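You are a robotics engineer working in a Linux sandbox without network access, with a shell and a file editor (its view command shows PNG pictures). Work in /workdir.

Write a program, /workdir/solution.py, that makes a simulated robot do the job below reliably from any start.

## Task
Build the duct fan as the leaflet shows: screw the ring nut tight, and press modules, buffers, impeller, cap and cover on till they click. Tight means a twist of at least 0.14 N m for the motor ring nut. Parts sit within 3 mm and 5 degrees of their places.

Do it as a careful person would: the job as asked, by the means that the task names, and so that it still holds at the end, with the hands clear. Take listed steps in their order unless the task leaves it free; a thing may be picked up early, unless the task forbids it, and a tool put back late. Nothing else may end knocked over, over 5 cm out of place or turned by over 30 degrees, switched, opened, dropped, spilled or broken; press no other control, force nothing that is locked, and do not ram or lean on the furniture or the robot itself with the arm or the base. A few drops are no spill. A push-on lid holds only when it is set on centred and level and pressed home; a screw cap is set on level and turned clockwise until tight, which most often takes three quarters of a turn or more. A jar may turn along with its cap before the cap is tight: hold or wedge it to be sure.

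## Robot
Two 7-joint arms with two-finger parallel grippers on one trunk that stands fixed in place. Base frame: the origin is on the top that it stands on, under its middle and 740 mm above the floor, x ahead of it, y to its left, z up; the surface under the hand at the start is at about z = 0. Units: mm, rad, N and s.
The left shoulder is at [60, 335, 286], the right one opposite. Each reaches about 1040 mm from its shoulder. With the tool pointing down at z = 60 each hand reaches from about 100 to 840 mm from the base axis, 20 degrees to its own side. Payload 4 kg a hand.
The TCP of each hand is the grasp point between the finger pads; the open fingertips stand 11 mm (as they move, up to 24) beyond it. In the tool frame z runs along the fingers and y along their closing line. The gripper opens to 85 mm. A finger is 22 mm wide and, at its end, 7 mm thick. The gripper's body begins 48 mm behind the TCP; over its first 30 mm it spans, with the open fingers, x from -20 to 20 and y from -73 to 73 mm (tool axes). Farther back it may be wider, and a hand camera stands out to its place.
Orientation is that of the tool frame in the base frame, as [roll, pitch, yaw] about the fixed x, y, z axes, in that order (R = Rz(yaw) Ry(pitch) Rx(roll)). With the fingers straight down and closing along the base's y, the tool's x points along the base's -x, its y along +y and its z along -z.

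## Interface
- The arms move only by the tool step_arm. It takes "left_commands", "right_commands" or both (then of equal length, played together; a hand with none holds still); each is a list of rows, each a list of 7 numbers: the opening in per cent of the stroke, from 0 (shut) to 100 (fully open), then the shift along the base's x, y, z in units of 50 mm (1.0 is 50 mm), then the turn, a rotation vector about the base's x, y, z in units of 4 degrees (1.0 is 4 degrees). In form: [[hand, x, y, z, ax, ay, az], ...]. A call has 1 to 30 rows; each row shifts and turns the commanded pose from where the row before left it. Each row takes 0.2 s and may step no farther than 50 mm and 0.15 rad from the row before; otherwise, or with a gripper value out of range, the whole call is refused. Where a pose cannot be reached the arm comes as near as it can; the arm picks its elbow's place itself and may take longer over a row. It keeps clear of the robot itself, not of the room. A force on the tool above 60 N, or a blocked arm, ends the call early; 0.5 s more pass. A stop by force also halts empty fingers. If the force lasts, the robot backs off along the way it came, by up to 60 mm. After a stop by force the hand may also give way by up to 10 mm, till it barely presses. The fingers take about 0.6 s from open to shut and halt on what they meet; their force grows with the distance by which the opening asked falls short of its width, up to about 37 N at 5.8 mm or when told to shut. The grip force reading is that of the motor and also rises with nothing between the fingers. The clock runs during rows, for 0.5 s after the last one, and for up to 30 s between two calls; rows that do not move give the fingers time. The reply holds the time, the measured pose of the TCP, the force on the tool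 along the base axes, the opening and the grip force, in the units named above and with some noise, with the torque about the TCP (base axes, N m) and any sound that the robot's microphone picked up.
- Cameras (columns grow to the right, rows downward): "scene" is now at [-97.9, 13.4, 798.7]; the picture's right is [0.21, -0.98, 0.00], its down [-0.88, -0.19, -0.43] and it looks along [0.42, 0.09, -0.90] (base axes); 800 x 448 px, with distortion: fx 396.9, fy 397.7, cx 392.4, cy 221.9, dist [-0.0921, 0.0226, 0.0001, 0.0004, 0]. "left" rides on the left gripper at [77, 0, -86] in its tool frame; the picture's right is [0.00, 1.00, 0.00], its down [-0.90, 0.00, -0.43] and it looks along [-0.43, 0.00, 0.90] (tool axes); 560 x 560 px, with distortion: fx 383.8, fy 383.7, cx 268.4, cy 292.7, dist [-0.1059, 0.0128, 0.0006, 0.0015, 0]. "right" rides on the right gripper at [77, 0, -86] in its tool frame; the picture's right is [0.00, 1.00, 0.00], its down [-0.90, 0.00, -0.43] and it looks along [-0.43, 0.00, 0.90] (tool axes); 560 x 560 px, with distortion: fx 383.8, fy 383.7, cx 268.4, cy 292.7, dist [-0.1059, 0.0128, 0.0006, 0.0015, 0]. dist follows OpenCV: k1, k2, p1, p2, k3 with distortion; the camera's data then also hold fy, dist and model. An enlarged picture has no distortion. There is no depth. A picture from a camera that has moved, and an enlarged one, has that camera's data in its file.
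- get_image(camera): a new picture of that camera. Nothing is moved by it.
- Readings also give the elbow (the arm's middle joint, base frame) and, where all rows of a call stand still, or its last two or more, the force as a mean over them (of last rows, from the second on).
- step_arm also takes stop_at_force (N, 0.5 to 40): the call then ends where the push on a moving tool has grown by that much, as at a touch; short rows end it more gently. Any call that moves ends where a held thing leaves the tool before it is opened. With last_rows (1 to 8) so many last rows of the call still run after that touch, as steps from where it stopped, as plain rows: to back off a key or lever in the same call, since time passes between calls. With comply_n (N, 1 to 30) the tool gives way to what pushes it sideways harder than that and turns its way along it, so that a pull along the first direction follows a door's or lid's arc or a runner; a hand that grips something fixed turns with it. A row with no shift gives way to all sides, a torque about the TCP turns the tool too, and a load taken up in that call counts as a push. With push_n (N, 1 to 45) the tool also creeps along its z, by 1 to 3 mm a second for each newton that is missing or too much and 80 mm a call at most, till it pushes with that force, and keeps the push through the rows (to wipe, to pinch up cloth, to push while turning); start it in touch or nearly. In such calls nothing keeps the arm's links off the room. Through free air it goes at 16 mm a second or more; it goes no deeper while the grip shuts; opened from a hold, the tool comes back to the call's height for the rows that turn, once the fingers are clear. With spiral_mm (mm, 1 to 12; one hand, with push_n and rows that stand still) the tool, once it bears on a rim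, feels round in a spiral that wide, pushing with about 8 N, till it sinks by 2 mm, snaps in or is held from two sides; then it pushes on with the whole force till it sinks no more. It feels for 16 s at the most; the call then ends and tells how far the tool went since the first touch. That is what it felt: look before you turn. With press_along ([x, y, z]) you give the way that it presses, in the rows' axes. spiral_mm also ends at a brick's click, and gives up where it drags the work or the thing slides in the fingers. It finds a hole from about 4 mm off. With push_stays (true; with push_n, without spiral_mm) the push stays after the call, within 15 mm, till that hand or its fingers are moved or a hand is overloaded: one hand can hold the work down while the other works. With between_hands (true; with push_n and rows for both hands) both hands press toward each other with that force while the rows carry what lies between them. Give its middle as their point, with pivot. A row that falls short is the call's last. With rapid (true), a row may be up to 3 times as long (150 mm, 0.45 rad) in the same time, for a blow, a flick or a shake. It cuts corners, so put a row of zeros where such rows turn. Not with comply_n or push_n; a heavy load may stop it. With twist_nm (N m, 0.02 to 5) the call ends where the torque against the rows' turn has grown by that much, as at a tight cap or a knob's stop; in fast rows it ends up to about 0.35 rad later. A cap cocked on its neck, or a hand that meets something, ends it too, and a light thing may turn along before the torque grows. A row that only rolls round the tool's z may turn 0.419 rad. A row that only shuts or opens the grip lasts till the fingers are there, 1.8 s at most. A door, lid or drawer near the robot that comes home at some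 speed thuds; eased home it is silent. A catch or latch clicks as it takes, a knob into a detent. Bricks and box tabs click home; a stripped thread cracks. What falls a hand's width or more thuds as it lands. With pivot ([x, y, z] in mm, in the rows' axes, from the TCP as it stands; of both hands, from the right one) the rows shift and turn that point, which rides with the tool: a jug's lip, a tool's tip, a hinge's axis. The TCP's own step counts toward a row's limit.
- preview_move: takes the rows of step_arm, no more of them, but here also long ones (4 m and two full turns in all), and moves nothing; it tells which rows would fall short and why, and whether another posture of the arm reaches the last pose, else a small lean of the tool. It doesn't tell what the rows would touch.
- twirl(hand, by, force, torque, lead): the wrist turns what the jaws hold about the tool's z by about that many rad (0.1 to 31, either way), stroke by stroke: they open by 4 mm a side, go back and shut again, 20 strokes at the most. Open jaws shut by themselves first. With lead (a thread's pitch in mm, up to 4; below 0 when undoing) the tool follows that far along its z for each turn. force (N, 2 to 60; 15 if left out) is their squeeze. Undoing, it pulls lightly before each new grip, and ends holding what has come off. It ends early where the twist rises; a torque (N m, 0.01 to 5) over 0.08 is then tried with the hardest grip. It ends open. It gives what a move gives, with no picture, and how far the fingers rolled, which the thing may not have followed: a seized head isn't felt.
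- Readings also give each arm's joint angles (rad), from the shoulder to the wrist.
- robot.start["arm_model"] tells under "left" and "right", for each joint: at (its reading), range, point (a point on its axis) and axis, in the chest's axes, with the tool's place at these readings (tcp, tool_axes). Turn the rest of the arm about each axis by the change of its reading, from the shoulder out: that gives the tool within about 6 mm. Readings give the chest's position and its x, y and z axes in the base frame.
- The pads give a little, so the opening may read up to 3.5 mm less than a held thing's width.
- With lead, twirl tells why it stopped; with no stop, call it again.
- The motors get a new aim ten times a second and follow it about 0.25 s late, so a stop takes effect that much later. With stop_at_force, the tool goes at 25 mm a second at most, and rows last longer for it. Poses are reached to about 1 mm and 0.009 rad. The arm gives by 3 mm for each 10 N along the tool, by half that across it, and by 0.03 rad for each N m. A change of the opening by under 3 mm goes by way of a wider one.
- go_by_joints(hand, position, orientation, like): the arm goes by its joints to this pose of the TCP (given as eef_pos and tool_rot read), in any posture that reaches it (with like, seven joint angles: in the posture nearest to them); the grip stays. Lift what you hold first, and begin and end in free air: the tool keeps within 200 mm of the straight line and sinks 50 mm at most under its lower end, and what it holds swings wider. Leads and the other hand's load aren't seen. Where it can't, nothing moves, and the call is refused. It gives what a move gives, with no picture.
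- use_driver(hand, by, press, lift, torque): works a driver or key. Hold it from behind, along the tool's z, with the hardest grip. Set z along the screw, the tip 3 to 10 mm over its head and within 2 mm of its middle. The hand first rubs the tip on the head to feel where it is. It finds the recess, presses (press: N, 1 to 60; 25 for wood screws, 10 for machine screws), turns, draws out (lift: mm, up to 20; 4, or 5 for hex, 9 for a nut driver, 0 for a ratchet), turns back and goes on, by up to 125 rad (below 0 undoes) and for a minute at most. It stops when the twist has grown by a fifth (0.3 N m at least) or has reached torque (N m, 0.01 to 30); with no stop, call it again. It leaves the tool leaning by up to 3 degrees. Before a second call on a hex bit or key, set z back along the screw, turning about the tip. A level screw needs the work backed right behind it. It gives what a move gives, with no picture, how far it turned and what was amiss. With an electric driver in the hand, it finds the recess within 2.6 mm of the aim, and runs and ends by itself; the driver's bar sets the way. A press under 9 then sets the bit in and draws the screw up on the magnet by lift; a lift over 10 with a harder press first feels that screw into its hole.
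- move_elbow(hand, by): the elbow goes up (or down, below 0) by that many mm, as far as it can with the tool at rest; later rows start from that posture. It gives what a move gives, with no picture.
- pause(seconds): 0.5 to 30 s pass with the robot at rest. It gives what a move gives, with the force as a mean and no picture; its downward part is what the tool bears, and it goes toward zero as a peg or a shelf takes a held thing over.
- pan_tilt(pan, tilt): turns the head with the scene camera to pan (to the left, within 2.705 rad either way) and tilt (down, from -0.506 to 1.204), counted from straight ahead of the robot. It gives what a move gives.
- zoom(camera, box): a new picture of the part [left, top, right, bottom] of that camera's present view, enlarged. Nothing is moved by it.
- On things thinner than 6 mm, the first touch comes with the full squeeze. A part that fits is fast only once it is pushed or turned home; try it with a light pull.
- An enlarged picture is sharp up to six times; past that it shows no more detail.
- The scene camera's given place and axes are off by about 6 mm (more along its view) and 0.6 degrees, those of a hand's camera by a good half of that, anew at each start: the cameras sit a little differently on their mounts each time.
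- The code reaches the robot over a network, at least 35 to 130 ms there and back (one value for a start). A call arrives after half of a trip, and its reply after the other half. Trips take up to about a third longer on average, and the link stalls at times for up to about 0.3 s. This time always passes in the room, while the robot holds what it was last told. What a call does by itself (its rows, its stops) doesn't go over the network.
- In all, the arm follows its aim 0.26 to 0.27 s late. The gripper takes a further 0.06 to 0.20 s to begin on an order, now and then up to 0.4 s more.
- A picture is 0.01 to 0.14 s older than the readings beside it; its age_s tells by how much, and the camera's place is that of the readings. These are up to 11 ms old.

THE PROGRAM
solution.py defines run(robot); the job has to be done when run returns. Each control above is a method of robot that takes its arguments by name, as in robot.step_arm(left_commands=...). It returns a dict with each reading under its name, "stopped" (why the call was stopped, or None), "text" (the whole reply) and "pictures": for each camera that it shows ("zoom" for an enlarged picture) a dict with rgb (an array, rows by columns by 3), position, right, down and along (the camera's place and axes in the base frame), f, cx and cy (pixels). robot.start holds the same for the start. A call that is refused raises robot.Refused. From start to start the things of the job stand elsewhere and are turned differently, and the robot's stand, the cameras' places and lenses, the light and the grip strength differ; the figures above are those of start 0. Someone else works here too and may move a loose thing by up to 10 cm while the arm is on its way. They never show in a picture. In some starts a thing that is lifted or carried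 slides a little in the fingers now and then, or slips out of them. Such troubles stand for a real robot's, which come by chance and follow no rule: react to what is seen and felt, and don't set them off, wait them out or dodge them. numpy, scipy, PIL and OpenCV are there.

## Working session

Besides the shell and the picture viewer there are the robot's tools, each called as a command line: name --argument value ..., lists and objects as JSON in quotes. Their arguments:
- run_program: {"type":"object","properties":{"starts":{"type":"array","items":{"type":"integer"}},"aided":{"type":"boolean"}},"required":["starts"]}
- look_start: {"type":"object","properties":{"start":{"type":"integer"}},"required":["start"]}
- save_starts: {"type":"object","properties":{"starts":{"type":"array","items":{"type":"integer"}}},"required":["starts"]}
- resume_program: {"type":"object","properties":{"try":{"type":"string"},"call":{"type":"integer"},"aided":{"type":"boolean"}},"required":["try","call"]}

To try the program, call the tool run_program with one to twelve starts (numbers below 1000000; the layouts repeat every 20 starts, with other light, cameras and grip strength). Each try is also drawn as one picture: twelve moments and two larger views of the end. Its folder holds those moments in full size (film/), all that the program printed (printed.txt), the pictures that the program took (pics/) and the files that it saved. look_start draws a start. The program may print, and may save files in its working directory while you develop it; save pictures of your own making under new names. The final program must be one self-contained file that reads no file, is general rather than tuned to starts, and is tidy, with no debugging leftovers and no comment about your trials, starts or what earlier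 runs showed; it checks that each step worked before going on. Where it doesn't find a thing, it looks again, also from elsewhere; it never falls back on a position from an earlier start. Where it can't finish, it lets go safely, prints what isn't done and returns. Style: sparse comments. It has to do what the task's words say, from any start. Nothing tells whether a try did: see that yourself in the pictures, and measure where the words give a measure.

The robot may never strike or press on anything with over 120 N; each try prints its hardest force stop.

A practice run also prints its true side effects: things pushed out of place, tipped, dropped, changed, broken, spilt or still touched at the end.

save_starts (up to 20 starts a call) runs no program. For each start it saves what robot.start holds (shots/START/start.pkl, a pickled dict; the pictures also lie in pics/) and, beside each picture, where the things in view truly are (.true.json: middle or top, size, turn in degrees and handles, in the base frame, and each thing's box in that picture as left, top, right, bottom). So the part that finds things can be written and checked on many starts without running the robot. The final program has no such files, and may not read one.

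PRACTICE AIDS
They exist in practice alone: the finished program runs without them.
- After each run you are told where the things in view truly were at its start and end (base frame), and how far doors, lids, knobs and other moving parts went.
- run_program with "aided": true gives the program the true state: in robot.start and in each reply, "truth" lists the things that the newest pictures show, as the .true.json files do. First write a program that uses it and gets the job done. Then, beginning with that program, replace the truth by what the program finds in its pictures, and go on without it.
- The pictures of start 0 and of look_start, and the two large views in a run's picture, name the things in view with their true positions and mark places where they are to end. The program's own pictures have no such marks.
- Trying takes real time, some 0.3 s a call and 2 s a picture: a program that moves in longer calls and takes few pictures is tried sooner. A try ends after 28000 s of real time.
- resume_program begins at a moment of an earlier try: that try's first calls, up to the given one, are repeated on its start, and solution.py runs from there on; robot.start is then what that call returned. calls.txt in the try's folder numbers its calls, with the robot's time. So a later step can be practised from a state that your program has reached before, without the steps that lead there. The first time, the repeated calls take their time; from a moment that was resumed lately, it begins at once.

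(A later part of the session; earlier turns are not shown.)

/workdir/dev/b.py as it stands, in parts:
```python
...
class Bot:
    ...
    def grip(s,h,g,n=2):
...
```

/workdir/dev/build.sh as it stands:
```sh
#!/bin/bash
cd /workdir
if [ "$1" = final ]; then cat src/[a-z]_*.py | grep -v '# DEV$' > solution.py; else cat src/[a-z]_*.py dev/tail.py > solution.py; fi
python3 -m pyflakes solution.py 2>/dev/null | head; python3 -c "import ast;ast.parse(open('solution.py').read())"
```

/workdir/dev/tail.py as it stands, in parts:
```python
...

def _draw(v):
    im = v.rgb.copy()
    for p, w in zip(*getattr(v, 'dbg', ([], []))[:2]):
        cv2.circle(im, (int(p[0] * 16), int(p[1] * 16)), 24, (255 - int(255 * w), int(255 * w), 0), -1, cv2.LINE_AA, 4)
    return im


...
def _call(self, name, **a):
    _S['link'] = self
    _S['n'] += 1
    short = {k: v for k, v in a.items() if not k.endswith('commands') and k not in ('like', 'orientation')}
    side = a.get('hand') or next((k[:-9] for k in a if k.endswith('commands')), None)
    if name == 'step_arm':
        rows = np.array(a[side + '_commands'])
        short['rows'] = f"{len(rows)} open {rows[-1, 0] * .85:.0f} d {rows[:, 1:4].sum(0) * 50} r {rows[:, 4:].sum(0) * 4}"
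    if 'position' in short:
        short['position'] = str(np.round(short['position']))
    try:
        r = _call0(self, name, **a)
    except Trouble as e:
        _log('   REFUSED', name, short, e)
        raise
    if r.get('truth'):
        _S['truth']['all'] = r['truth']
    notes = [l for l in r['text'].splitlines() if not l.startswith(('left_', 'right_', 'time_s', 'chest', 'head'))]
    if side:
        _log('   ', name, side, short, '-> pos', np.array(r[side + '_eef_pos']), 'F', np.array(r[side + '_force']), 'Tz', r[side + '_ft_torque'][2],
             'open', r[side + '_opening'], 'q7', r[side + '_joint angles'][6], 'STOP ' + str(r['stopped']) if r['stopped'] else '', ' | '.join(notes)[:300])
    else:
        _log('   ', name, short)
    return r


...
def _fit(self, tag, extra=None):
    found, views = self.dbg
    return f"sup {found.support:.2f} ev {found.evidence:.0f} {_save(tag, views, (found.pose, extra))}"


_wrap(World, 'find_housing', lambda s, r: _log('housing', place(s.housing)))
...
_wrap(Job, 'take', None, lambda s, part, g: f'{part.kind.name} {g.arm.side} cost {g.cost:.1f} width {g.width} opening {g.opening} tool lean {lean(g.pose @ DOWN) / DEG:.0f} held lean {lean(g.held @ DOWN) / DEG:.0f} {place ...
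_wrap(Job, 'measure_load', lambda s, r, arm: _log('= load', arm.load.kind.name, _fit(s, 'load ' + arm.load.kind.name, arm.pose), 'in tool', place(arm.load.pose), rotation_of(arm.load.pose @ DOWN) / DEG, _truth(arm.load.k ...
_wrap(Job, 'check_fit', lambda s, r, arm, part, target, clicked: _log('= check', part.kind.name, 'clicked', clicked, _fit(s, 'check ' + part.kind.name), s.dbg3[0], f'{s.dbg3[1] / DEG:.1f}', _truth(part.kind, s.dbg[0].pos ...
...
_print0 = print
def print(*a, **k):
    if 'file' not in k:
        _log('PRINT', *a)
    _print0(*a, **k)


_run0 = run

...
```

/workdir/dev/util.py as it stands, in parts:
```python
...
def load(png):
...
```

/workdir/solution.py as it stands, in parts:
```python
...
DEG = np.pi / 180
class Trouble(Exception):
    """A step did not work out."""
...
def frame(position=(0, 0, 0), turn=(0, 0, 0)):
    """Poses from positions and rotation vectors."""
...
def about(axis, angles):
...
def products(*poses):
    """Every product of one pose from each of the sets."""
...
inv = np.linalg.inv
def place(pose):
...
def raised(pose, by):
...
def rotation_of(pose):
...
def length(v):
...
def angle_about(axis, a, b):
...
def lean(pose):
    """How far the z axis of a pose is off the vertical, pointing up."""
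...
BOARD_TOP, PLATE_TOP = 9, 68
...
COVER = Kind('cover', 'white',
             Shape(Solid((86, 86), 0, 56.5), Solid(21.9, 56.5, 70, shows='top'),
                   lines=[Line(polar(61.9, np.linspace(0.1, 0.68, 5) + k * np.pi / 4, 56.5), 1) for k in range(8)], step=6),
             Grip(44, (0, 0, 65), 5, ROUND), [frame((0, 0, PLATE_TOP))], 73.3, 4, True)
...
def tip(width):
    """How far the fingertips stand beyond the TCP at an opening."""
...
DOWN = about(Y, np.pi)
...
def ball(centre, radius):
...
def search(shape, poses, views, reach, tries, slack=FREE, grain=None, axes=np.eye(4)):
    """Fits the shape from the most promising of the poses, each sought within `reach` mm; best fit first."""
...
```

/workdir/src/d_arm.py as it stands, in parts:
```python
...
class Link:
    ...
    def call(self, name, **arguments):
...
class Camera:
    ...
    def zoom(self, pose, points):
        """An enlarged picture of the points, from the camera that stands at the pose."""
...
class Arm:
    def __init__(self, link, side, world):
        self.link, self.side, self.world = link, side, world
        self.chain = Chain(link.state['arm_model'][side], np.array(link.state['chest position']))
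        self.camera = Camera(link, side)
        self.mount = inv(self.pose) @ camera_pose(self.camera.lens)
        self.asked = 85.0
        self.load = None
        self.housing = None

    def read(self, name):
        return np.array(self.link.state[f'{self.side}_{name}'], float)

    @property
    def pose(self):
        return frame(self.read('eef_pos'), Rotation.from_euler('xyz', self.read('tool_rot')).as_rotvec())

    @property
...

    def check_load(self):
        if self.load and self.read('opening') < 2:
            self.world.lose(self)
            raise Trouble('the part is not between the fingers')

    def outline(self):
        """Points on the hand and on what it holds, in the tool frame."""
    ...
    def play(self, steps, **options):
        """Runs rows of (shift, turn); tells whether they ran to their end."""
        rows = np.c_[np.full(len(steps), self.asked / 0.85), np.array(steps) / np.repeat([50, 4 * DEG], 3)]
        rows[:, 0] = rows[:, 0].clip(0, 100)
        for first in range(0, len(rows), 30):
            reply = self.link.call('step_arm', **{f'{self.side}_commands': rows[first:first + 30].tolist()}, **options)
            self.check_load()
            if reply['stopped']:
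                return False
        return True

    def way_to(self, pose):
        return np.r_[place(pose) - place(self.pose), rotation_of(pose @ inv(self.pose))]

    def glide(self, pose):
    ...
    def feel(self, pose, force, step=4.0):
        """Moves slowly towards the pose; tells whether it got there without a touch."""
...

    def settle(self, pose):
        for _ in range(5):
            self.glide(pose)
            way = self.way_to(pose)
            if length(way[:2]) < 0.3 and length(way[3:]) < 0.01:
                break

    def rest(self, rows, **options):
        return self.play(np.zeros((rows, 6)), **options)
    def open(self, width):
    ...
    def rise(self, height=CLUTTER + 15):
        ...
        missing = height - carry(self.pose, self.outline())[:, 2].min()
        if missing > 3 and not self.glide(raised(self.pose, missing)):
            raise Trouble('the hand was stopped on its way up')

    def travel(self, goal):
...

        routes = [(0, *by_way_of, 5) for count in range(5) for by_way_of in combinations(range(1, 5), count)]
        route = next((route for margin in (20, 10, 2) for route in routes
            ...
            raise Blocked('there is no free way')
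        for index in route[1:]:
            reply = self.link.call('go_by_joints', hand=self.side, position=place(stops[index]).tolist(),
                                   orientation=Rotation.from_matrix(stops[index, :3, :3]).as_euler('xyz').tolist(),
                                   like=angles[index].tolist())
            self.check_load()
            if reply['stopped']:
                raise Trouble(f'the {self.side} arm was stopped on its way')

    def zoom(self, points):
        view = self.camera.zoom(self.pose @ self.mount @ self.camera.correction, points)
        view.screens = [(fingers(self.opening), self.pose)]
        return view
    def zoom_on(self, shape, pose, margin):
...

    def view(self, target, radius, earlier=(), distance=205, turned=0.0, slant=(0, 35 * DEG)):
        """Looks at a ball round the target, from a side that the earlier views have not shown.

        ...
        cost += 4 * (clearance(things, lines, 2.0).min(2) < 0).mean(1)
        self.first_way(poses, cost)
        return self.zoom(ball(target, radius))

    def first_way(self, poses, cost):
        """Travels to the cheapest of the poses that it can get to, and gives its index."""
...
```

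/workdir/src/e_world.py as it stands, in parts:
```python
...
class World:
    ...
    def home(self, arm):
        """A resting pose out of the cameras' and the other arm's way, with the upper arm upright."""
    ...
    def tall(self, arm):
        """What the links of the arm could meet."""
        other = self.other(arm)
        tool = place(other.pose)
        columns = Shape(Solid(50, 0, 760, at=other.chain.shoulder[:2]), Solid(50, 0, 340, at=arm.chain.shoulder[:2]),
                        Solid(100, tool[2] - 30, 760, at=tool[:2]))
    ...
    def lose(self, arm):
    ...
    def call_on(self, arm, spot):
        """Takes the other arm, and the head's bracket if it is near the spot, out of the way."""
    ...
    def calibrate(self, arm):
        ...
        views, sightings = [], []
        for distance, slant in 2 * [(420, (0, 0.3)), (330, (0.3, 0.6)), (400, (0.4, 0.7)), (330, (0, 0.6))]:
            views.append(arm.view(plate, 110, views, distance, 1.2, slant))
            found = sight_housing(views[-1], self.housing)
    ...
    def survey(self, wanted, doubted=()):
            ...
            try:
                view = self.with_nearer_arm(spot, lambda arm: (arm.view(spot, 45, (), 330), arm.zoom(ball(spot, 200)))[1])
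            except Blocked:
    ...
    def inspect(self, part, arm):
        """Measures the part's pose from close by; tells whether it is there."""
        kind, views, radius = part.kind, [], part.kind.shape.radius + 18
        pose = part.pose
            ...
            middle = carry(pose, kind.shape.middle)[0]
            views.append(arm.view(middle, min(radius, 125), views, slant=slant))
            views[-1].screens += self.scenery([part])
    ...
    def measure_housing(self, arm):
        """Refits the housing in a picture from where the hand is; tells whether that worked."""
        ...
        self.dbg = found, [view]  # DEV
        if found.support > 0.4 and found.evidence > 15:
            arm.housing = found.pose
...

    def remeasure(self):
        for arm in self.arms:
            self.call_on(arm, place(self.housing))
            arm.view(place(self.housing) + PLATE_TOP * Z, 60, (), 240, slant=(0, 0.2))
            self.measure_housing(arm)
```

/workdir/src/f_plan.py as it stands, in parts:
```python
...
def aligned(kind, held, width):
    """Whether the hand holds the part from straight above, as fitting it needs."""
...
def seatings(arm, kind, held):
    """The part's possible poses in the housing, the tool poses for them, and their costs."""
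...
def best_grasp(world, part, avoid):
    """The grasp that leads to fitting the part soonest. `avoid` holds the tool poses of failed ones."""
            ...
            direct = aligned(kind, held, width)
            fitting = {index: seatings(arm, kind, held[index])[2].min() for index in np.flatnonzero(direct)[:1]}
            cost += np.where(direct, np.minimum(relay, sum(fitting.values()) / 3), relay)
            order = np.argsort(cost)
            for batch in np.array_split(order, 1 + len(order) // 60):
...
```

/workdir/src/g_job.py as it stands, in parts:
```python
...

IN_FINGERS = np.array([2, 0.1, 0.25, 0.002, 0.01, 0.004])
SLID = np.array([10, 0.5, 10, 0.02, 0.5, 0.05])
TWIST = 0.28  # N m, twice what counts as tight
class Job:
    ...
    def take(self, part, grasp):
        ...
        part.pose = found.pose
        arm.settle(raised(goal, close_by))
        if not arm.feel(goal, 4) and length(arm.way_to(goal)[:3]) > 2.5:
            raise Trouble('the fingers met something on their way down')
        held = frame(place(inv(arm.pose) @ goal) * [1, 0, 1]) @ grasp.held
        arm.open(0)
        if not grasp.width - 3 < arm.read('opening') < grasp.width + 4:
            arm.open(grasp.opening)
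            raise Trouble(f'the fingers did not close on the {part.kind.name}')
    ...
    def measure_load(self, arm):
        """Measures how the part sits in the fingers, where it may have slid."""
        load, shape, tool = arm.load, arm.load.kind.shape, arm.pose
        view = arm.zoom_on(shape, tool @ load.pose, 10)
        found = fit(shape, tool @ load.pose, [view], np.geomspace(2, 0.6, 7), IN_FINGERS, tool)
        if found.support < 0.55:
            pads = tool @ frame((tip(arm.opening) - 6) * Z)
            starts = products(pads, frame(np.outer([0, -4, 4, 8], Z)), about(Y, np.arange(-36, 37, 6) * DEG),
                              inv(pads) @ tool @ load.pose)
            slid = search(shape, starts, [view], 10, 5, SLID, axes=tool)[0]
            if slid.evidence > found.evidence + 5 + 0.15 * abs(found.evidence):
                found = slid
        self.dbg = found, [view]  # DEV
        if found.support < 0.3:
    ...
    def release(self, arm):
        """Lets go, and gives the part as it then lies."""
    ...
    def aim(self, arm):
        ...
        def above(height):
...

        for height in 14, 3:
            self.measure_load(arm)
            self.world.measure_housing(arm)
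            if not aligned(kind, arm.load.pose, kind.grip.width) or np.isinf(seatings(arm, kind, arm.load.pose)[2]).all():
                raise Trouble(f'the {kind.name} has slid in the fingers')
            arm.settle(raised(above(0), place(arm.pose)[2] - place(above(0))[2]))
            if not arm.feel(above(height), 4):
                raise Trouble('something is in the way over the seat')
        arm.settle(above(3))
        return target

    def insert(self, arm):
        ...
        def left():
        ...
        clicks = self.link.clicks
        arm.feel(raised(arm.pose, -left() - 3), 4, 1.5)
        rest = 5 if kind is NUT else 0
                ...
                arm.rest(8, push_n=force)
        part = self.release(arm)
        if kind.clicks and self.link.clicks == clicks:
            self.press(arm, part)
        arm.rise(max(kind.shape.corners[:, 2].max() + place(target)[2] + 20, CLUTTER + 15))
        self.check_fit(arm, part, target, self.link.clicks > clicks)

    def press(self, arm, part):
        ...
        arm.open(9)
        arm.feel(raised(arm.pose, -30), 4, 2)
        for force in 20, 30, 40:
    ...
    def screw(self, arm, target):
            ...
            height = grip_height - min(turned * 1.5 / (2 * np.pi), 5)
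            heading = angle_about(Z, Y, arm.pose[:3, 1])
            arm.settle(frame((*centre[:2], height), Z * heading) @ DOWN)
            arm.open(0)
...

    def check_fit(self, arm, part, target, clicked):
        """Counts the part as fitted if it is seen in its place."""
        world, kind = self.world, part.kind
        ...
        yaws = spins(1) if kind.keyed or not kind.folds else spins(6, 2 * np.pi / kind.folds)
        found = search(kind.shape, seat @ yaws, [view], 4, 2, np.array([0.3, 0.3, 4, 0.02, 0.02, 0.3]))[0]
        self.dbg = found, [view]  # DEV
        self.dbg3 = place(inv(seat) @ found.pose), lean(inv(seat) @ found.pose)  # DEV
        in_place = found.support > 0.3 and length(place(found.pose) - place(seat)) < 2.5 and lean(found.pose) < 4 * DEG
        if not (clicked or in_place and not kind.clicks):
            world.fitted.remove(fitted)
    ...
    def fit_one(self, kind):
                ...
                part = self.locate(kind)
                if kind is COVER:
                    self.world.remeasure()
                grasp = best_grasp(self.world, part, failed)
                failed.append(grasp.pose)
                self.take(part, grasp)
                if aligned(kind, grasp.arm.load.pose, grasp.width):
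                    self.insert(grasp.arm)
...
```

View /workdir/pics/m1.png

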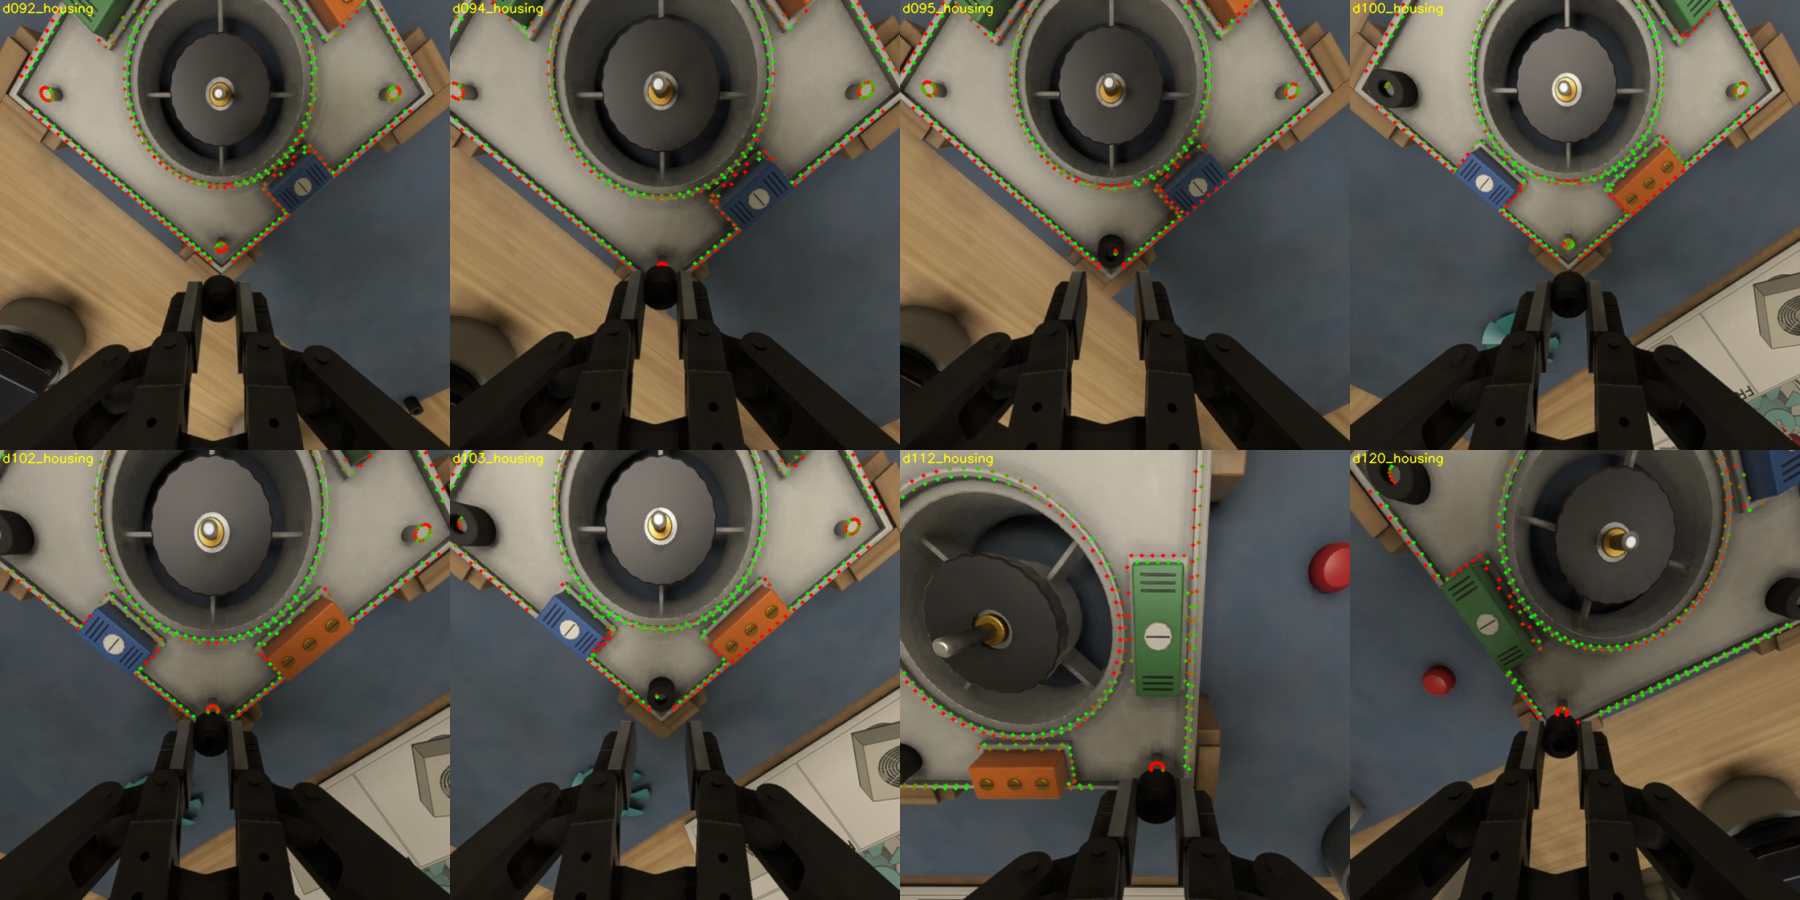

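```bash
cd /workdir; python3 - <<'E'
def sub(p,*pairs):
    s=open(p).read()
    for a,b in zip(pairs[::2],pairs[1::2]):
        assert s.count(a)==1,(p,a,s.count(a))
        s=s.replace(a,b)
    open(p,'w').write(s)
open('dev/sub.py','w').write('''def sub(p,*pairs):
    p='/workdir/'+p; s=open(p).read()
    for a,b in zip(pairs[::2],pairs[1::2]):
        assert s.count(a)==1,(p,a,s.count(a))
        s=s.replace(a,b)
    open(p,'w').write(s)
''')
sub('src/d_arm.py',
"""        self.camera = Camera(link, side)
        self.mount""","""        self.camera = Camera(link, side)
        self.pose = self.aim = self.measured()
        self.mount""",
"""    @property
    def pose(self):
        return frame(self.read('eef_pos'), Rotation.from_euler('xyz', self.read('tool_rot')).as_rotvec())
""","""    def measured(self):
        return frame(self.read('eef_pos'), Rotation.from_euler('xyz', self.read('tool_rot')).as_rotvec())

    def move(self, aim, name, **arguments):
        \"\"\"Makes a call that should leave the commanded pose at `aim`; tells whether it ran to its end.\"\"\"
        stopped = self.link.call(name, **arguments)['stopped']
        self.pose = self.measured()
        astray = length(place(self.pose) - place(aim)) > 3 or length(rotation_of(self.pose @ inv(aim))) > 0.04
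        self.aim = self.pose if stopped or astray or 'push_n' in arguments else aim
        if self.load and self.read('opening') < 2:
            self.world.lose(self)
            raise Trouble('the part is not between the fingers')
        return not stopped
""",
"""    def check_load(self):
        if self.load and self.read('opening') < 2:
            self.world.lose(self)
            raise Trouble('the part is not between the fingers')

""","",
"""        rows = np.c_[np.full(len(steps), self.asked / 0.85), np.array(steps) / np.repeat([50, 4 * DEG], 3)]
        rows[:, 0] = rows[:, 0].clip(0, 100)
        for first in range(0, len(rows), 30):
            reply = self.link.call('step_arm', **{f'{self.side}_commands': rows[first:first + 30].tolist()}, **options)
            self.check_load()
            if reply['stopped']:
                return False
        return True

    def way_to(self, pose):
        return np.r_[place(pose) - place(self.pose), rotation_of(pose @ inv(self.pose))]
""","""        for batch in np.split(np.array(steps, float), range(30, len(steps), 30)):
            rows = np.c_[np.full(len(batch), min(self.asked / 0.85, 100)), batch / np.repeat([50, 4 * DEG], 3)]
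            way = batch.sum(0)
            aim = frame(place(self.aim) + way[:3], way[3:]) @ frame(turn=rotation_of(self.aim))
            if not self.move(aim, 'step_arm', **{f'{self.side}_commands': rows.tolist()}, **options):
                return False
        return True

    def way_to(self, pose):
        return np.r_[place(pose) - place(self.aim), rotation_of(pose @ inv(self.aim))]
""",
"""    def settle(self, pose):
        for _ in range(5):
            self.glide(pose)
            way = self.way_to(pose)
            if length(way[:2]) < 0.3 and length(way[3:]) < 0.01:
                break

""","",
"not self.glide(raised(self.pose, missing))","not self.glide(raised(self.aim, missing))",
"""        for index in route[1:]:
            reply = self.link.call('go_by_joints', hand=self.side, position=place(stops[index]).tolist(),
                                   orientation=Rotation.from_matrix(stops[index, :3, :3]).as_euler('xyz').tolist(),
                                   like=angles[index].tolist())
            self.check_load()
            if reply['stopped']:
                raise""","""        for stop, like in zip(stops[route[1:], ], angles[route[1:], ]):
            if not self.move(stop, 'go_by_joints', hand=self.side, position=place(stop).tolist(), like=like.tolist(),
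                             orientation=Rotation.from_matrix(stop[:3, :3]).as_euler('xyz').tolist()):
                raise""",
"""        view = self.camera.zoom(self.pose @ self.mount @ self.camera.correction, points)
""","""        mount = self.mount @ self.camera.correction
        view = self.camera.zoom(self.pose @ mount, points)
        self.pose = view.pose @ inv(mount)
""",
"stops[route[1:], ], angles[route[1:], ]","stops[route][1:], angles[route][1:]",
"routes = [(0, *by_way_of, 5) for","routes = [[0, *by_way_of, 5] for")
sub('src/e_world.py',
"""        \"\"\"What the links of the arm could meet.\"\"\"
        other = self.other(arm)
        tool = place(other.pose)
""","""        \"\"\"What the links of the arm could meet, with the other arm parked.\"\"\"
        other = self.other(arm)
        tool = place(self.home(other))
""",
"2 * [(420, (0, 0.3)), (330, (0.3, 0.6)), (400, (0.4, 0.7)), (330, (0, 0.6))]:\n            views.append(arm.view(plate, 110, views, distance, 1.2, slant))",
"2 * [(420, (0, 0.3)), (330, (0.3, 0.6)), (400, (0.4, 0.7)), (210, (0, 0.6))]:\n            arm.approach(plate, distance / 3.8, views, distance, 1.2, slant)\n            views.append(arm.zoom(ball(plate, 110)))",
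"lambda arm: (arm.view(spot, 45, (), 330), arm.zoom(ball(spot, 200)))[1])","lambda arm: arm.approach(spot, 45, (), 330).zoom(ball(spot, 200)))",
"views.append(arm.view(middle, min(radius, 125), views, slant=slant))","views.append(arm.approach(middle, radius, views, slant=slant).zoom(ball(middle, radius)))",
"[], part.kind.shape.radius + 18","[], min(part.kind.shape.radius + 18, 125)",
"if found.support > 0.4 and found.evidence > 15:","if found.support > 0.36 and found.evidence > 10:",
"""    def remeasure(self):
        for arm in self.arms:
            self.call_on(arm, place(self.housing))
            arm.view(place(self.housing) + PLATE_TOP * Z, 60, (), 240, slant=(0, 0.2))
            self.measure_housing(arm)""","""    def remeasure(self, arm):
        self.call_on(arm, place(self.housing))
        arm.approach(place(self.housing) + PLATE_TOP * Z, 50, (), 190, slant=(0.2, 0.4))
        self.measure_housing(arm)""")
sub('src/d_arm.py',
"""    def view(self, target, radius, earlier=(), distance=205, turned=0.0, slant=(0, 35 * DEG)):
        \"\"\"Looks at a ball round the target, from a side that the earlier views have not shown.""",
"""    def approach(self, target, radius, earlier=(), distance=205, turned=0.0, slant=(0, 35 * DEG)):
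        \"\"\"Aims the camera at a ball round the target, from a side that the earlier views have not shown.""",
"""        self.first_way(poses, cost)
        return self.zoom(ball(target, radius))""","""        self.first_way(poses, cost)
        return self""")
sub('src/f_plan.py',
"""            fitting = {index: seatings(arm, kind, held[index])[2].min() for index in np.flatnonzero(direct)[:1]}
            cost += np.where(direct, np.minimum(relay, sum(fitting.values()) / 3), relay)
""","""            fitting = seatings(arm, kind, held[np.where(direct, quality[easy], np.inf).argmin()])[2].min()
            cost += np.where(direct, np.minimum(relay, fitting / 3), relay)
""")
sub('src/g_job.py',
"""IN_FINGERS = np.array([2, 0.1, 0.25, 0.002, 0.01, 0.004])
SLID = np.array([10, 0.5, 10, 0.02, 0.5, 0.05])""","""IN_FINGERS = np.array([3, 1, 0.05, 0.0005, 0.0005, 0.002])
SLID = np.array([10, 1, 10, 0.0005, 0.5, 0.005])""",
"""        arm.settle(raised(goal, close_by))
        if not arm.feel""","""        arm.glide(raised(goal, close_by))
        if not arm.feel""",
"""        held = frame(place(inv(arm.pose) @ goal) * [1, 0, 1]) @ grasp.held
        arm.open(0)
""","""        arm.open(0)
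        held = frame(place(inv(arm.pose) @ raised(goal, place(arm.housing)[2])) * [1, 0, 1]) @ grasp.held
""",
"""        load, shape, tool = arm.load, arm.load.kind.shape, arm.pose
        view = arm.zoom_on(shape, tool @ load.pose, 10)
        found = fit(shape, tool @ load.pose, [view], np.geomspace(2, 0.6, 7), IN_FINGERS, tool)
        if found.support < 0.55:
            pads = tool @ frame((tip(arm.opening) - 6) * Z)
            starts = products(pads, frame(np.outer([0, -4, 4, 8], Z)), about(Y, np.arange(-36, 37, 6) * DEG),
                              inv(pads) @ tool @ load.pose)
            slid = search(shape, starts, [view], 10, 5, SLID, axes=tool)[0]
            if slid.evidence > found.evidence + 5 + 0.15 * abs(found.evidence):
                found = slid
""","""        load, shape = arm.load, arm.load.kind.shape
        view = arm.zoom_on(shape, arm.pose @ load.pose, 10)
        tool, expected = arm.pose, arm.pose @ load.pose
        found = fit(shape, expected, [view], np.geomspace(3, 0.8, 9), IN_FINGERS, tool)
        pads = tool @ frame((tip(arm.opening) - 6) * Z)
        tilts = np.arange(-6, 7) * 6 * DEG if found.support < 0.4 else 0
        starts = products(pads, frame(np.outer([0, -4, 4, 8], Z)), about(Y, tilts), inv(pads) @ expected)
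        slid = search(shape, starts, [view], 10, 4, SLID, 0.6, tool)[0]
        self.dbg4 = found, slid  # DEV
        moved = inv(found.pose) @ slid.pose
        if slid.support > found.support + 0.04 and (length(place(moved)) > 3 or length(rotation_of(moved)) > 2.5 * DEG):
            found = slid
""",
"""        for height in 14, 3:
            self.measure_load(arm)
            self.world.measure_housing(arm)
            if not aligned(kind, arm.load.pose, kind.grip.width) or np.isinf(seatings(arm, kind, arm.load.pose)[2]).all():
                raise Trouble(f'the {kind.name} has slid in the fingers')
            arm.settle(raised(above(0), place(arm.pose)[2] - place(above(0))[2]))
            if not arm.feel(above(height), 4):
                raise Trouble('something is in the way over the seat')
        arm.settle(above(3))
        return target
""","""        arm.feel(above(16), 4)
        self.measure_load(arm)
        if kind is not COVER:
            self.world.measure_housing(arm)
        if not aligned(kind, arm.load.pose, kind.grip.width) or np.isinf(seatings(arm, kind, arm.load.pose)[2]).all():
            raise Trouble(f'the {kind.name} has slid in the fingers')
        if not arm.feel(above(4), 4, 2):
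            raise Trouble('something is in the way over the seat')
        return target
""",
"arm.feel(raised(arm.pose, -left() - 3), 4, 1.5)","arm.feel(raised(arm.aim, -left() - 3), 4, 1.5)",
"""        part = self.release(arm)
        if kind.clicks and""","""        home = abs(left()) < 2.5
        part = self.release(arm)
        if kind.clicks and""",
"self.check_fit(arm, part, target, self.link.clicks > clicks)","self.check_fit(arm, part, target, self.link.clicks > clicks if kind.clicks else home)",
"arm.feel(raised(arm.pose, -30), 4, 2)","arm.feel(raised(arm.aim, -30), 4, 2)",
"arm.settle(frame((*centre[:2], height), Z * heading) @ DOWN)","arm.glide(frame((*centre[:2], height), Z * heading) @ DOWN)",
"heading = angle_about(Z, Y, arm.pose[:3, 1])","heading = angle_about(Z, Y, arm.aim[:3, 1])",
"""    def check_fit(self, arm, part, target, clicked):
        \"\"\"Counts the part as fitted if it is seen in its place.\"\"\"""","""    def check_fit(self, arm, part, target, home):
        \"\"\"Counts the part as fitted if it was felt or heard to come home, and is seen in its place.\"\"\"""",
"""        world.measure_housing(arm)
        seat =""","""        if kind is not COVER:
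            world.measure_housing(arm)
        seat =""",
"""        in_place = found.support > 0.3 and length(place(found.pose) - place(seat)) < 2.5 and lean(found.pose) < 4 * DEG
        if not (clicked or in_place and not kind.clicks):""","""        in_place = found.support > 0.3 and length(place(found.pose) - place(seat)) < 6 and lean(found.pose) < 4 * DEG
        if not (home and (in_place or kind.clicks)):""",
"""                if kind is COVER:
                    self.world.remeasure()
                grasp = best_grasp(self.world, part, failed)
""","""                grasp = best_grasp(self.world, part, failed)
                if kind is COVER:
                    self.world.remeasure(grasp.arm)
""",
"np.array([0.3, 0.3, 4, 0.02, 0.02, 0.3]))[0]","np.array([0.3, 0.3, 4, 0.02, 0.02, 0.3]), 0.6)[0]")
sub('dev/tail.py',
"""def _draw(v):
    im = v.rgb.copy()
    for p, w in zip(*getattr(v, 'dbg', ([], []))[:2]):""","""_fit0 = fit


def fit(shape, pose, views, *a, **k):
    r = _fit0(shape, pose, views, *a, **k)
    r.dbg = [getattr(v, 'dbg', ([], [])) for v in views]
    return r


def _draw(v):
    im = v.rgb.copy()
    for p, w in zip(*getattr(v, 'dbg', ([], []))[:2]):""",
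"""    found, views = self.dbg
""","""    found, views = self.dbg
    for v, d in zip(views, found.dbg):
        v.dbg = d
""",
"'in tool', place(arm.load.pose), rotation_of(arm.load.pose @ DOWN) / DEG,","'in tool', place(arm.load.pose), f'{lean(arm.load.pose @ DOWN) / DEG:.1f}', f'alt {s.dbg4[0].support:.2f}/{s.dbg4[1].support:.2f}', place(inv(arm.pose) @ s.dbg4[1].pose) - place(inv(arm.pose) @ s.dbg4[0].pose), f'{lean(inv(s.dbg4[0].pose) @ s.dbg4[1].pose) / DEG:.1f}',",
"if not l.startswith(('left_', 'right_', 'time_s', 'chest', 'head'))]","if not l.startswith(('left_', 'right_', 'time_s', 'chest', 'head', 'stopped in')) and 'joints allow' not in l]",
"'STOP ' + str(r['stopped']) if","'STOP ' + str(r['stopped']).replace('stopped in row', '').replace('the force on the tool changed by as much as was asked', 'touch').split('; the commanded')[0] if",
"""    _print0(*a, **k)


_run0""","""    if 'file' in k or str(a[0]).startswith(('The fan', 'Not', 'Stopped')):
        _print0(*a, **k)


_run0""")
E
dev/build.sh; grep -n 'settle(\|\.view(\|check_load' solution.py
```

```text
(no output)
```

run_program --starts '[0,1,2,3,5,7,8,15]' --aided true

```text
start 0: the program ran to its end; ended at 272 s after 258 calls; force stops 0; side effects: vent ring is still touched; picture: runs/020_start0/film.png
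truly, at the start (base frame, mm): fan motor middle [369.0, -73.0, 49.0], turned -131.0 degrees; air guide ring middle [498.0, 235.0, 28.0], turned -80.0 degrees; motor ring nut middle [183.0, -204.0, 13.0], turned 102.0 degrees; timer module middle [187.0, -307.0, 18.0], turned 124.0 degrees; humidity module middle [181.0, 34.0, 16.0], turned 62.0 degrees; terminal block middle [452.0, -298.0, 21.0], turned -56.0 degrees; rubber buffer middle [218.0, -105.0, 17.0], turned -13.0 degrees; rubber buffer middle [457.0, 13.0, 17.0], turned -8.0 degrees; rubber buffer middle [312.0, -80.0, 17.0], turned 173.0 degrees; rubber buffer middle [394.0, -292.0, 17.0], turned 81.0 degrees; fan impeller middle [310.0, -177.0, 21.0], turned 61.0 degrees; shaft cap middle [208.0, 272.0, 17.0], turned 57.0 degrees; fan grille cover middle [241.0, 451.0, 45.0], turned -117.0 degrees; fan housing middle [325.0, 125.0, 44.0], turned -90.0 degrees; duct fan work board middle [375.0, 125.0, 34.0], turned -90.0 degrees; duct fan leaflet middle [670.0, 125.0, 133.0], turned -90.0 degrees
truly, at the end (base frame, mm): fan motor middle [313.0, 532.0, 366.0], turned 169.0 degrees; air guide ring middle [498.0, 235.0, 28.0], turned -80.0 degrees; motor ring nut middle [313.0, 532.0, 370.0], turned -74.0 degrees; timer module middle [187.0, -307.0, 18.0], turned 124.0 degrees; humidity module middle [181.0, 34.0, 16.0], turned 62.0 degrees; terminal block middle [452.0, -298.0, 21.0], turned -56.0 degrees; rubber buffer middle [218.0, -105.0, 17.0], turned -13.0 degrees; rubber buffer middle [457.0, 13.0, 17.0], turned -8.0 degrees; rubber buffer middle [312.0, -80.0, 17.0], turned 173.0 degrees; rubber buffer middle [394.0, -292.0, 17.0], turned 81.0 degrees; fan impeller middle [310.0, -177.0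, 21.0], turned 61.0 degrees; shaft cap middle [208.0, 272.0, 17.0], turned 57.0 degrees; fan grille cover middle [237.0, 457.0, 45.0], turned -118.0 degrees; fan housing middle [312.0, 533.0, 337.0], turned -149.0 degrees
Stopped: the ring nut could not be fitted.
Not fitted: ring nut, terminal block, humidity module, timer module, rubber buffer, impeller, shaft cap, air guide ring, cover
calls 258 pics 10 cpu 38

start 1: the program ran to its end; ended at 1073 s after 654 calls; force stops 0; side effects: none; picture: runs/020_start1/film.png
truly, at the start (base frame, mm): fan motor middle [521.0, 110.0, 49.0], turned -58.0 degrees; air guide ring middle [491.0, -9.0, 28.0], turned -91.0 degrees; motor ring nut middle [260.0, -140.0, 16.0], turned -90.0 degrees; timer module middle [174.0, -234.0, 9.0], turned -3.0 degrees; humidity module middle [427.0, -303.0, 21.0], turned 135.0 degrees; terminal block middle [388.0, -396.0, 21.0], turned -179.0 degrees; rubber buffer middle [267.0, -200.0, 17.0], turned -168.0 degrees; rubber buffer middle [98.0, 11.0, 8.0], turned 47.0 degrees; rubber buffer middle [177.0, -300.0, 8.0], turned 68.0 degrees; rubber buffer middle [566.0, -375.0, 8.0], turned 66.0 degrees; fan impeller middle [483.0, -209.0, 21.0], turned -63.0 degrees; shaft cap middle [412.0, -124.0, 17.0], turned 174.0 degrees; fan grille cover middle [412.0, 367.0, 45.0], turned 170.0 degrees; fan housing middle [325.0, 25.0, 44.0], turned -90.0 degrees; duct fan work board middle [375.0, 25.0, 34.0], turned -90.0 degrees; duct fan leaflet middle [680.0, 52.0, 133.0], turned -91.0 degrees
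truly, at the end (base frame, mm): fan motor middle [283.0, 346.0, 73.0], turned -74.0 degrees; air guide ring middle [491.0, -9.0, 28.0], turned -91.0 degrees; motor ring nut middle [284.0, 346.0, 76.0], turned 117.0 degrees; timer module middle [174.0, -234.0, 9.0], turned -3.0 degrees; humidity module middle [427.0, -303.0, 21.0], turned 135.0 degrees; terminal block middle [388.0, -396.0, 21.0], turned -179.0 degrees; rubber buffer middle [267.0, -200.0, 17.0], turned -168.0 degrees; rubber buffer middle [98.0, 11.0, 8.0], turned 47.0 degrees; rubber buffer middle [177.0, -300.0, 8.0], turned 68.0 degrees; rubber buffer middle [566.0, -375.0, 8.0], turned 66.0 degrees; fan impeller middle [483.0, -209.0, 21.0], turned -63.0 degrees; shaft cap middle [412.0, -124.0, 17.0], turned 174.0 degrees; fan grille cover middle [423.0, 496.0, 44.0], turned 155.0 degrees; fan housing middle [284.0, 346.0, 44.0], turned -96.0 degrees
Stopped: the ring nut could not be fitted.
Not fitted: ring nut, terminal block, humidity module, timer module, rubber buffer, impeller, shaft cap, air guide ring, cover
calls 654 pics 46 cpu 481

start 2: the program ran to its end; ended at 5827 s after 2317 calls; force stops 0; side effects: none; picture: runs/020_start2/film.png
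truly, at the start (base frame, mm): fan motor middle [171.0, -111.0, 44.0], turned -107.0 degrees; air guide ring middle [475.0, 195.0, 28.0], turned -90.0 degrees; motor ring nut middle [274.0, -179.0, 16.0], turned -77.0 degrees; timer module middle [381.0, -432.0, 19.0], turned -166.0 degrees; humidity module middle [213.0, -193.0, 21.0], turned -90.0 degrees; terminal block middle [443.0, -363.0, 21.0], turned 1.0 degrees; rubber buffer middle [244.0, -286.0, 17.0], turned -17.0 degrees; rubber buffer middle [525.0, -292.0, 17.0], turned -106.0 degrees; rubber buffer middle [183.0, -266.0, 8.0], turned -23.0 degrees; rubber buffer middle [320.0, -92.0, 17.0], turned 67.0 degrees; fan impeller middle [397.0, -197.0, 21.0], turned 95.0 degrees; shaft cap middle [443.0, 93.0, 17.0], turned -98.0 degrees; fan grille cover middle [413.0, 373.0, 45.0], turned -84.0 degrees; fan housing middle [325.0, 25.0, 44.0], turned -90.0 degrees; duct fan leaflet middle [670.0, 25.0, 133.0], turned -90.0 degrees; duct fan work board middle [375.0, 25.0, 34.0], turned -90.0 degrees
truly, at the end (base frame, mm): fan motor middle [325.0, 25.0, 73.0], turned -63.0 degrees; air guide ring middle [475.0, 195.0, 28.0], turned -90.0 degrees; motor ring nut middle [325.0, 24.0, 77.0], turned -129.0 degrees; timer module middle [381.0, -433.0, 19.0], turned -166.0 degrees; humidity module middle [213.0, -193.0, 21.0], turned -90.0 degrees; terminal block middle [443.0, -363.0, 21.0], turned 1.0 degrees; rubber buffer middle [244.0, -286.0, 17.0], turned -17.0 degrees; rubber buffer middle [525.0, -292.0, 17.0], turned -106.0 degrees; rubber buffer middle [183.0, -266.0, 8.0], turned -23.0 degrees; rubber buffer middle [320.0, -92.0, 17.0], turned 67.0 degrees; fan impeller middle [397.0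, -197.0, 21.0], turned 95.0 degrees; shaft cap middle [443.0, 93.0, 17.0], turned -98.0 degrees; fan grille cover middle [413.0, 373.0, 45.0], turned -84.0 degrees
Stopped: the ring nut could not be fitted.
Not fitted: ring nut, terminal block, humidity module, timer module, rubber buffer, impeller, shaft cap, air guide ring, cover
calls 2317 pics 31 cpu 1855

start 3: the program ran to its end; ended at 1017 s after 521 calls; force stops 0; side effects: none; picture: runs/020_start3/film.png
truly, at the start (base frame, mm): fan motor middle [518.0, -161.0, 49.0], turned -93.0 degrees; air guide ring middle [428.0, 383.0, 28.0], turned 88.0 degrees; motor ring nut middle [98.0, 205.0, 7.0], turned 59.0 degrees; timer module middle [117.0, -4.0, 12.0], turned -29.0 degrees; humidity module middle [180.0, 233.0, 16.0], turned -92.0 degrees; terminal block middle [348.0, -236.0, 17.0], turned -141.0 degrees; rubber buffer middle [91.0, -62.0, 8.0], turned -156.0 degrees; rubber buffer middle [362.0, -161.0, 17.0], turned 78.0 degrees; rubber buffer middle [255.0, -173.0, 17.0], turned 152.0 degrees; rubber buffer middle [292.0, -2.0, 17.0], turned 170.0 degrees; fan impeller middle [445.0, 65.0, 21.0], turned -4.0 degrees; shaft cap middle [500.0, 223.0, 17.0], turned -149.0 degrees; fan grille cover middle [219.0, 502.0, 45.0], turned -121.0 degrees; fan housing middle [325.0, 225.0, 44.0], turned -90.0 degrees; duct fan work board middle [375.0, 225.0, 34.0], turned -90.0 degrees; duct fan leaflet middle [678.0, 239.0, 133.0], turned -91.0 degrees
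truly, at the end (base frame, mm): air guide ring middle [326.0, 226.0, 87.0], turned 118.0 degrees; motor ring nut middle [325.0, 226.0, 72.0], turned -62.0 degrees; timer module middle [325.0, 293.0, 80.0], turned -90.0 degrees; humidity module middle [325.0, 159.0, 80.0], turned -90.0 degrees; terminal block middle [392.0, 226.0, 80.0], turned -90.0 degrees; rubber buffer middle [259.0, 160.0, 76.0], turned -123.0 degrees; rubber buffer middle [391.0, 160.0, 76.0], turned -23.0 degrees; fan impeller middle [325.0, 226.0, 92.0], turned 9.0 degrees; shaft cap middle [325.0, 226.0, 112.0], turned -134.0 degrees; fan grille cover middle [325.0, 226.0, 104.0], turned -180.0 degrees
The fan is built.
calls 521 pics 91 cpu 118

start 5: the program ran to its end; ended at 3501 s after 1484 calls; force stops 0; side effects: none; picture: runs/020_start5/film.png
truly, at the start (base frame, mm): fan motor middle [468.0, -354.0, 49.0], turned 123.0 degrees; air guide ring middle [300.0, 132.0, 28.0], turned -171.0 degrees; motor ring nut middle [46.0, -124.0, 7.0], turned 75.0 degrees; timer module middle [419.0, -74.0, 21.0], turned 30.0 degrees; humidity module middle [350.0, -485.0, 17.0], turned 10.0 degrees; terminal block middle [412.0, -229.0, 21.0], turned -116.0 degrees; rubber buffer middle [399.0, -175.0, 17.0], turned 140.0 degrees; rubber buffer middle [469.0, -420.0, 17.0], turned -165.0 degrees; rubber buffer middle [132.0, -283.0, 8.0], turned -29.0 degrees; rubber buffer middle [232.0, -140.0, 17.0], turned -60.0 degrees; fan impeller middle [236.0, -293.0, 21.0], turned -15.0 degrees; shaft cap middle [429.0, 260.0, 17.0], turned 168.0 degrees; fan grille cover middle [254.0, 349.0, 45.0], turned 87.0 degrees; duct fan leaflet middle [620.0, -25.0, 133.0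], turned -90.0 degrees; fan housing middle [275.0, -25.0, 44.0], turned -90.0 degrees; duct fan work board middle [325.0, -25.0, 34.0], turned -90.0 degrees
truly, at the end (base frame, mm): fan motor middle [275.0, -24.0, 73.0], turned 122.0 degrees; air guide ring middle [300.0, 132.0, 28.0], turned -171.0 degrees; motor ring nut middle [275.0, -24.0, 76.0], turned 175.0 degrees; timer module middle [419.0, -74.0, 21.0], turned 30.0 degrees; humidity module middle [350.0, -485.0, 17.0], turned 10.0 degrees; terminal block middle [412.0, -229.0, 21.0], turned -116.0 degrees; rubber buffer middle [399.0, -175.0, 17.0], turned 140.0 degrees; rubber buffer middle [469.0, -420.0, 17.0], turned -165.0 degrees; rubber buffer middle [232.0, -140.0, 17.0], turned -60.0 degrees; fan impeller middle [236.0, -293.0, 21.0], turned -16.0 degrees; shaft cap middle [429.0, 260.0, 17.0], turned 168.0 degrees; fan grille cover middle [254.0, 349.0, 45.0], turned 87.0 degrees
Stopped: the ring nut could not be fitted.
Not fitted: ring nut, terminal block, humidity module, timer module, rubber buffer, impeller, shaft cap, air guide ring, cover
calls 1484 pics 45 cpu 1188

start 7: the program ran to its end; ended at 585 s after 262 calls; force stops 0; side effects: none; picture: runs/020_start7/film.png
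truly, at the start (base frame, mm): fan motor middle [575.0, -241.0, 44.0], turned -155.0 degrees; air guide ring middle [477.0, 344.0, 28.0], turned 18.0 degrees; motor ring nut middle [181.0, 231.0, 12.0], turned 117.0 degrees; timer module middle [394.0, -238.0, 21.0], turned 156.0 degrees; humidity module middle [527.0, 68.0, 21.0], turned -140.0 degrees; terminal block middle [198.0, -360.0, 9.0], turned 16.0 degrees; rubber buffer middle [262.0, -105.0, 17.0], turned 126.0 degrees; rubber buffer middle [344.0, -313.0, 17.0], turned 167.0 degrees; rubber buffer middle [255.0, -335.0, 8.0], turned 13.0 degrees; rubber buffer middle [463.0, -44.0, 17.0], turned 45.0 degrees; fan impeller middle [178.0, -144.0, 18.0], turned 85.0 degrees; shaft cap middle [475.0, 182.0, 17.0], turned 82.0 degrees; fan grille cover middle [255.0, 440.0, 45.0], turned -80.0 degrees; fan housing middle [325.0, 125.0, 44.0], turned -90.0 degrees; duct fan work board middle [375.0, 125.0, 34.0], turned -90.0 degrees; duct fan leaflet middle [675.0, 110.0, 133.0], turned -91.0 degrees
truly, at the end (base frame, mm): fan motor middle [325.0, 125.0, 72.0], turned -66.0 degrees; air guide ring middle [477.0, 344.0, 28.0], turned 18.0 degrees; motor ring nut middle [325.0, 125.0, 72.0], turned -33.0 degrees; timer module middle [394.0, -238.0, 21.0], turned 156.0 degrees; humidity module middle [527.0, 68.0, 21.0], turned -140.0 degrees; terminal block middle [198.0, -360.0, 9.0], turned 16.0 degrees; rubber buffer middle [262.0, -105.0, 17.0], turned 126.0 degrees; rubber buffer middle [344.0, -313.0, 17.0], turned 167.0 degrees; rubber buffer middle [255.0, -335.0, 8.0], turned 13.0 degrees; rubber buffer middle [463.0, -44.0, 17.0], turned 45.0 degrees; fan impeller middle [178.0, -144.0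, 18.0], turned 85.0 degrees; shaft cap middle [475.0, 182.0, 17.0], turned 82.0 degrees; fan grille cover middle [255.0, 440.0, 45.0], turned -80.0 degrees
Stopped: the terminal block could not be fitted.
Not fitted: terminal block, humidity module, timer module, rubber buffer, impeller, shaft cap, air guide ring, cover
calls 262 pics 34 cpu 131

start 8: the program ran to its end; ended at 1189 s after 617 calls; force stops 0; side effects: none; picture: runs/020_start8/film.png
truly, at the start (base frame, mm): fan motor middle [473.0, 219.0, 49.0], turned -64.0 degrees; air guide ring middle [490.0, 315.0, 28.0], turned -179.0 degrees; motor ring nut middle [284.0, 261.0, 16.0], turned 107.0 degrees; timer module middle [173.0, 157.0, 16.0], turned 99.0 degrees; humidity module middle [276.0, -255.0, 21.0], turned -52.0 degrees; terminal block middle [226.0, -285.0, 21.0], turned -112.0 degrees; rubber buffer middle [208.0, -139.0, 17.0], turned -88.0 degrees; rubber buffer middle [80.0, -97.0, 8.0], turned -179.0 degrees; rubber buffer middle [184.0, -158.0, 8.0], turned -90.0 degrees; rubber buffer middle [494.0, -296.0, 17.0], turned -105.0 degrees; fan impeller middle [489.0, -183.0, 21.0], turned -92.0 degrees; shaft cap middle [141.0, 86.0, 8.0], turned 41.0 degrees; fan grille cover middle [236.0, 443.0, 45.0], turned 30.0 degrees; fan housing middle [325.0, 125.0, 44.0], turned -90.0 degrees; duct fan work board middle [375.0, 125.0, 34.0], turned -90.0 degrees; duct fan leaflet middle [676.0, 123.0, 133.0], turned -91.0 degrees
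truly, at the end (base frame, mm): fan motor middle [326.0, 125.0, 72.0], turned -64.0 degrees; air guide ring middle [325.0, 125.0, 87.0], turned -164.0 degrees; motor ring nut middle [325.0, 125.0, 72.0], turned -20.0 degrees; timer module middle [325.0, 192.0, 80.0], turned 90.0 degrees; humidity module middle [325.0, 58.0, 80.0], turned -90.0 degrees; terminal block middle [392.0, 125.0, 80.0], turned -90.0 degrees; rubber buffer middle [391.0, 59.0, 76.0], turned -110.0 degrees; rubber buffer middle [391.0, 191.0, 76.0], turned -160.0 degrees; fan impeller middle [326.0, 125.0, 92.0], turned -79.0 degrees; fan grille cover middle [325.0, 125.0, 104.0], turned -90.0 degrees
The fan is built.
calls 617 pics 98 cpu 128

start 15: the program ran to its end; ended at 1360 s after 789 calls; force stops 0; side effects: none; picture: runs/020_start15/film.png
truly, at the start (base frame, mm): fan motor middle [68.0, -79.0, 40.0], turned 172.0 degrees; air guide ring middle [440.0, 145.0, 28.0], turned -174.0 degrees; motor ring nut middle [249.0, -255.0, 16.0], turned 10.0 degrees; timer module middle [266.0, -378.0, 21.0], turned 167.0 degrees; humidity module middle [322.0, -512.0, 21.0], turned -21.0 degrees; terminal block middle [539.0, -493.0, 12.0], turned -24.0 degrees; rubber buffer middle [404.0, -532.0, 17.0], turned 36.0 degrees; rubber buffer middle [212.0, -361.0, 17.0], turned -21.0 degrees; rubber buffer middle [312.0, -350.0, 17.0], turned 129.0 degrees; fan impeller middle [424.0, -340.0, 21.0], turned -131.0 degrees; shaft cap middle [488.0, -121.0, 17.0], turned 124.0 degrees; fan grille cover middle [157.0, 154.0, 45.0], turned 67.0 degrees; duct fan leaflet middle [627.0, -161.0, 133.0], turned -91.0 degrees; fan housing middle [275.0, -125.0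, 44.0], turned -90.0 degrees; duct fan work board middle [325.0, -125.0, 34.0], turned -90.0 degrees
truly, at the end (base frame, mm): fan motor middle [203.0, 23.0, 75.0], turned 174.0 degrees; air guide ring middle [440.0, 145.0, 28.0], turned -174.0 degrees; motor ring nut middle [204.0, 23.0, 79.0], turned 166.0 degrees; timer module middle [266.0, -378.0, 21.0], turned 167.0 degrees; humidity module middle [322.0, -512.0, 21.0], turned -21.0 degrees; terminal block middle [539.0, -493.0, 12.0], turned -24.0 degrees; rubber buffer middle [404.0, -532.0, 17.0], turned 36.0 degrees; rubber buffer middle [212.0, -361.0, 17.0], turned -21.0 degrees; rubber buffer middle [155.0, -517.0, 17.0], turned 36.0 degrees; rubber buffer middle [312.0, -350.0, 17.0], turned 129.0 degrees; fan impeller middle [424.0, -340.0, 21.0], turned -131.0 degrees; shaft cap middle [488.0, -121.0, 17.0], turned 124.0 degrees; fan grille cover middle [134.0, 161.0, 45.0], turned 55.0 degrees
Stopped: the ring nut could not be fitted.
Not fitted: ring nut, terminal block, humidity module, timer module, rubber buffer, impeller, shaft cap, air guide ring, cover
calls 789 pics 49 cpu 502
```

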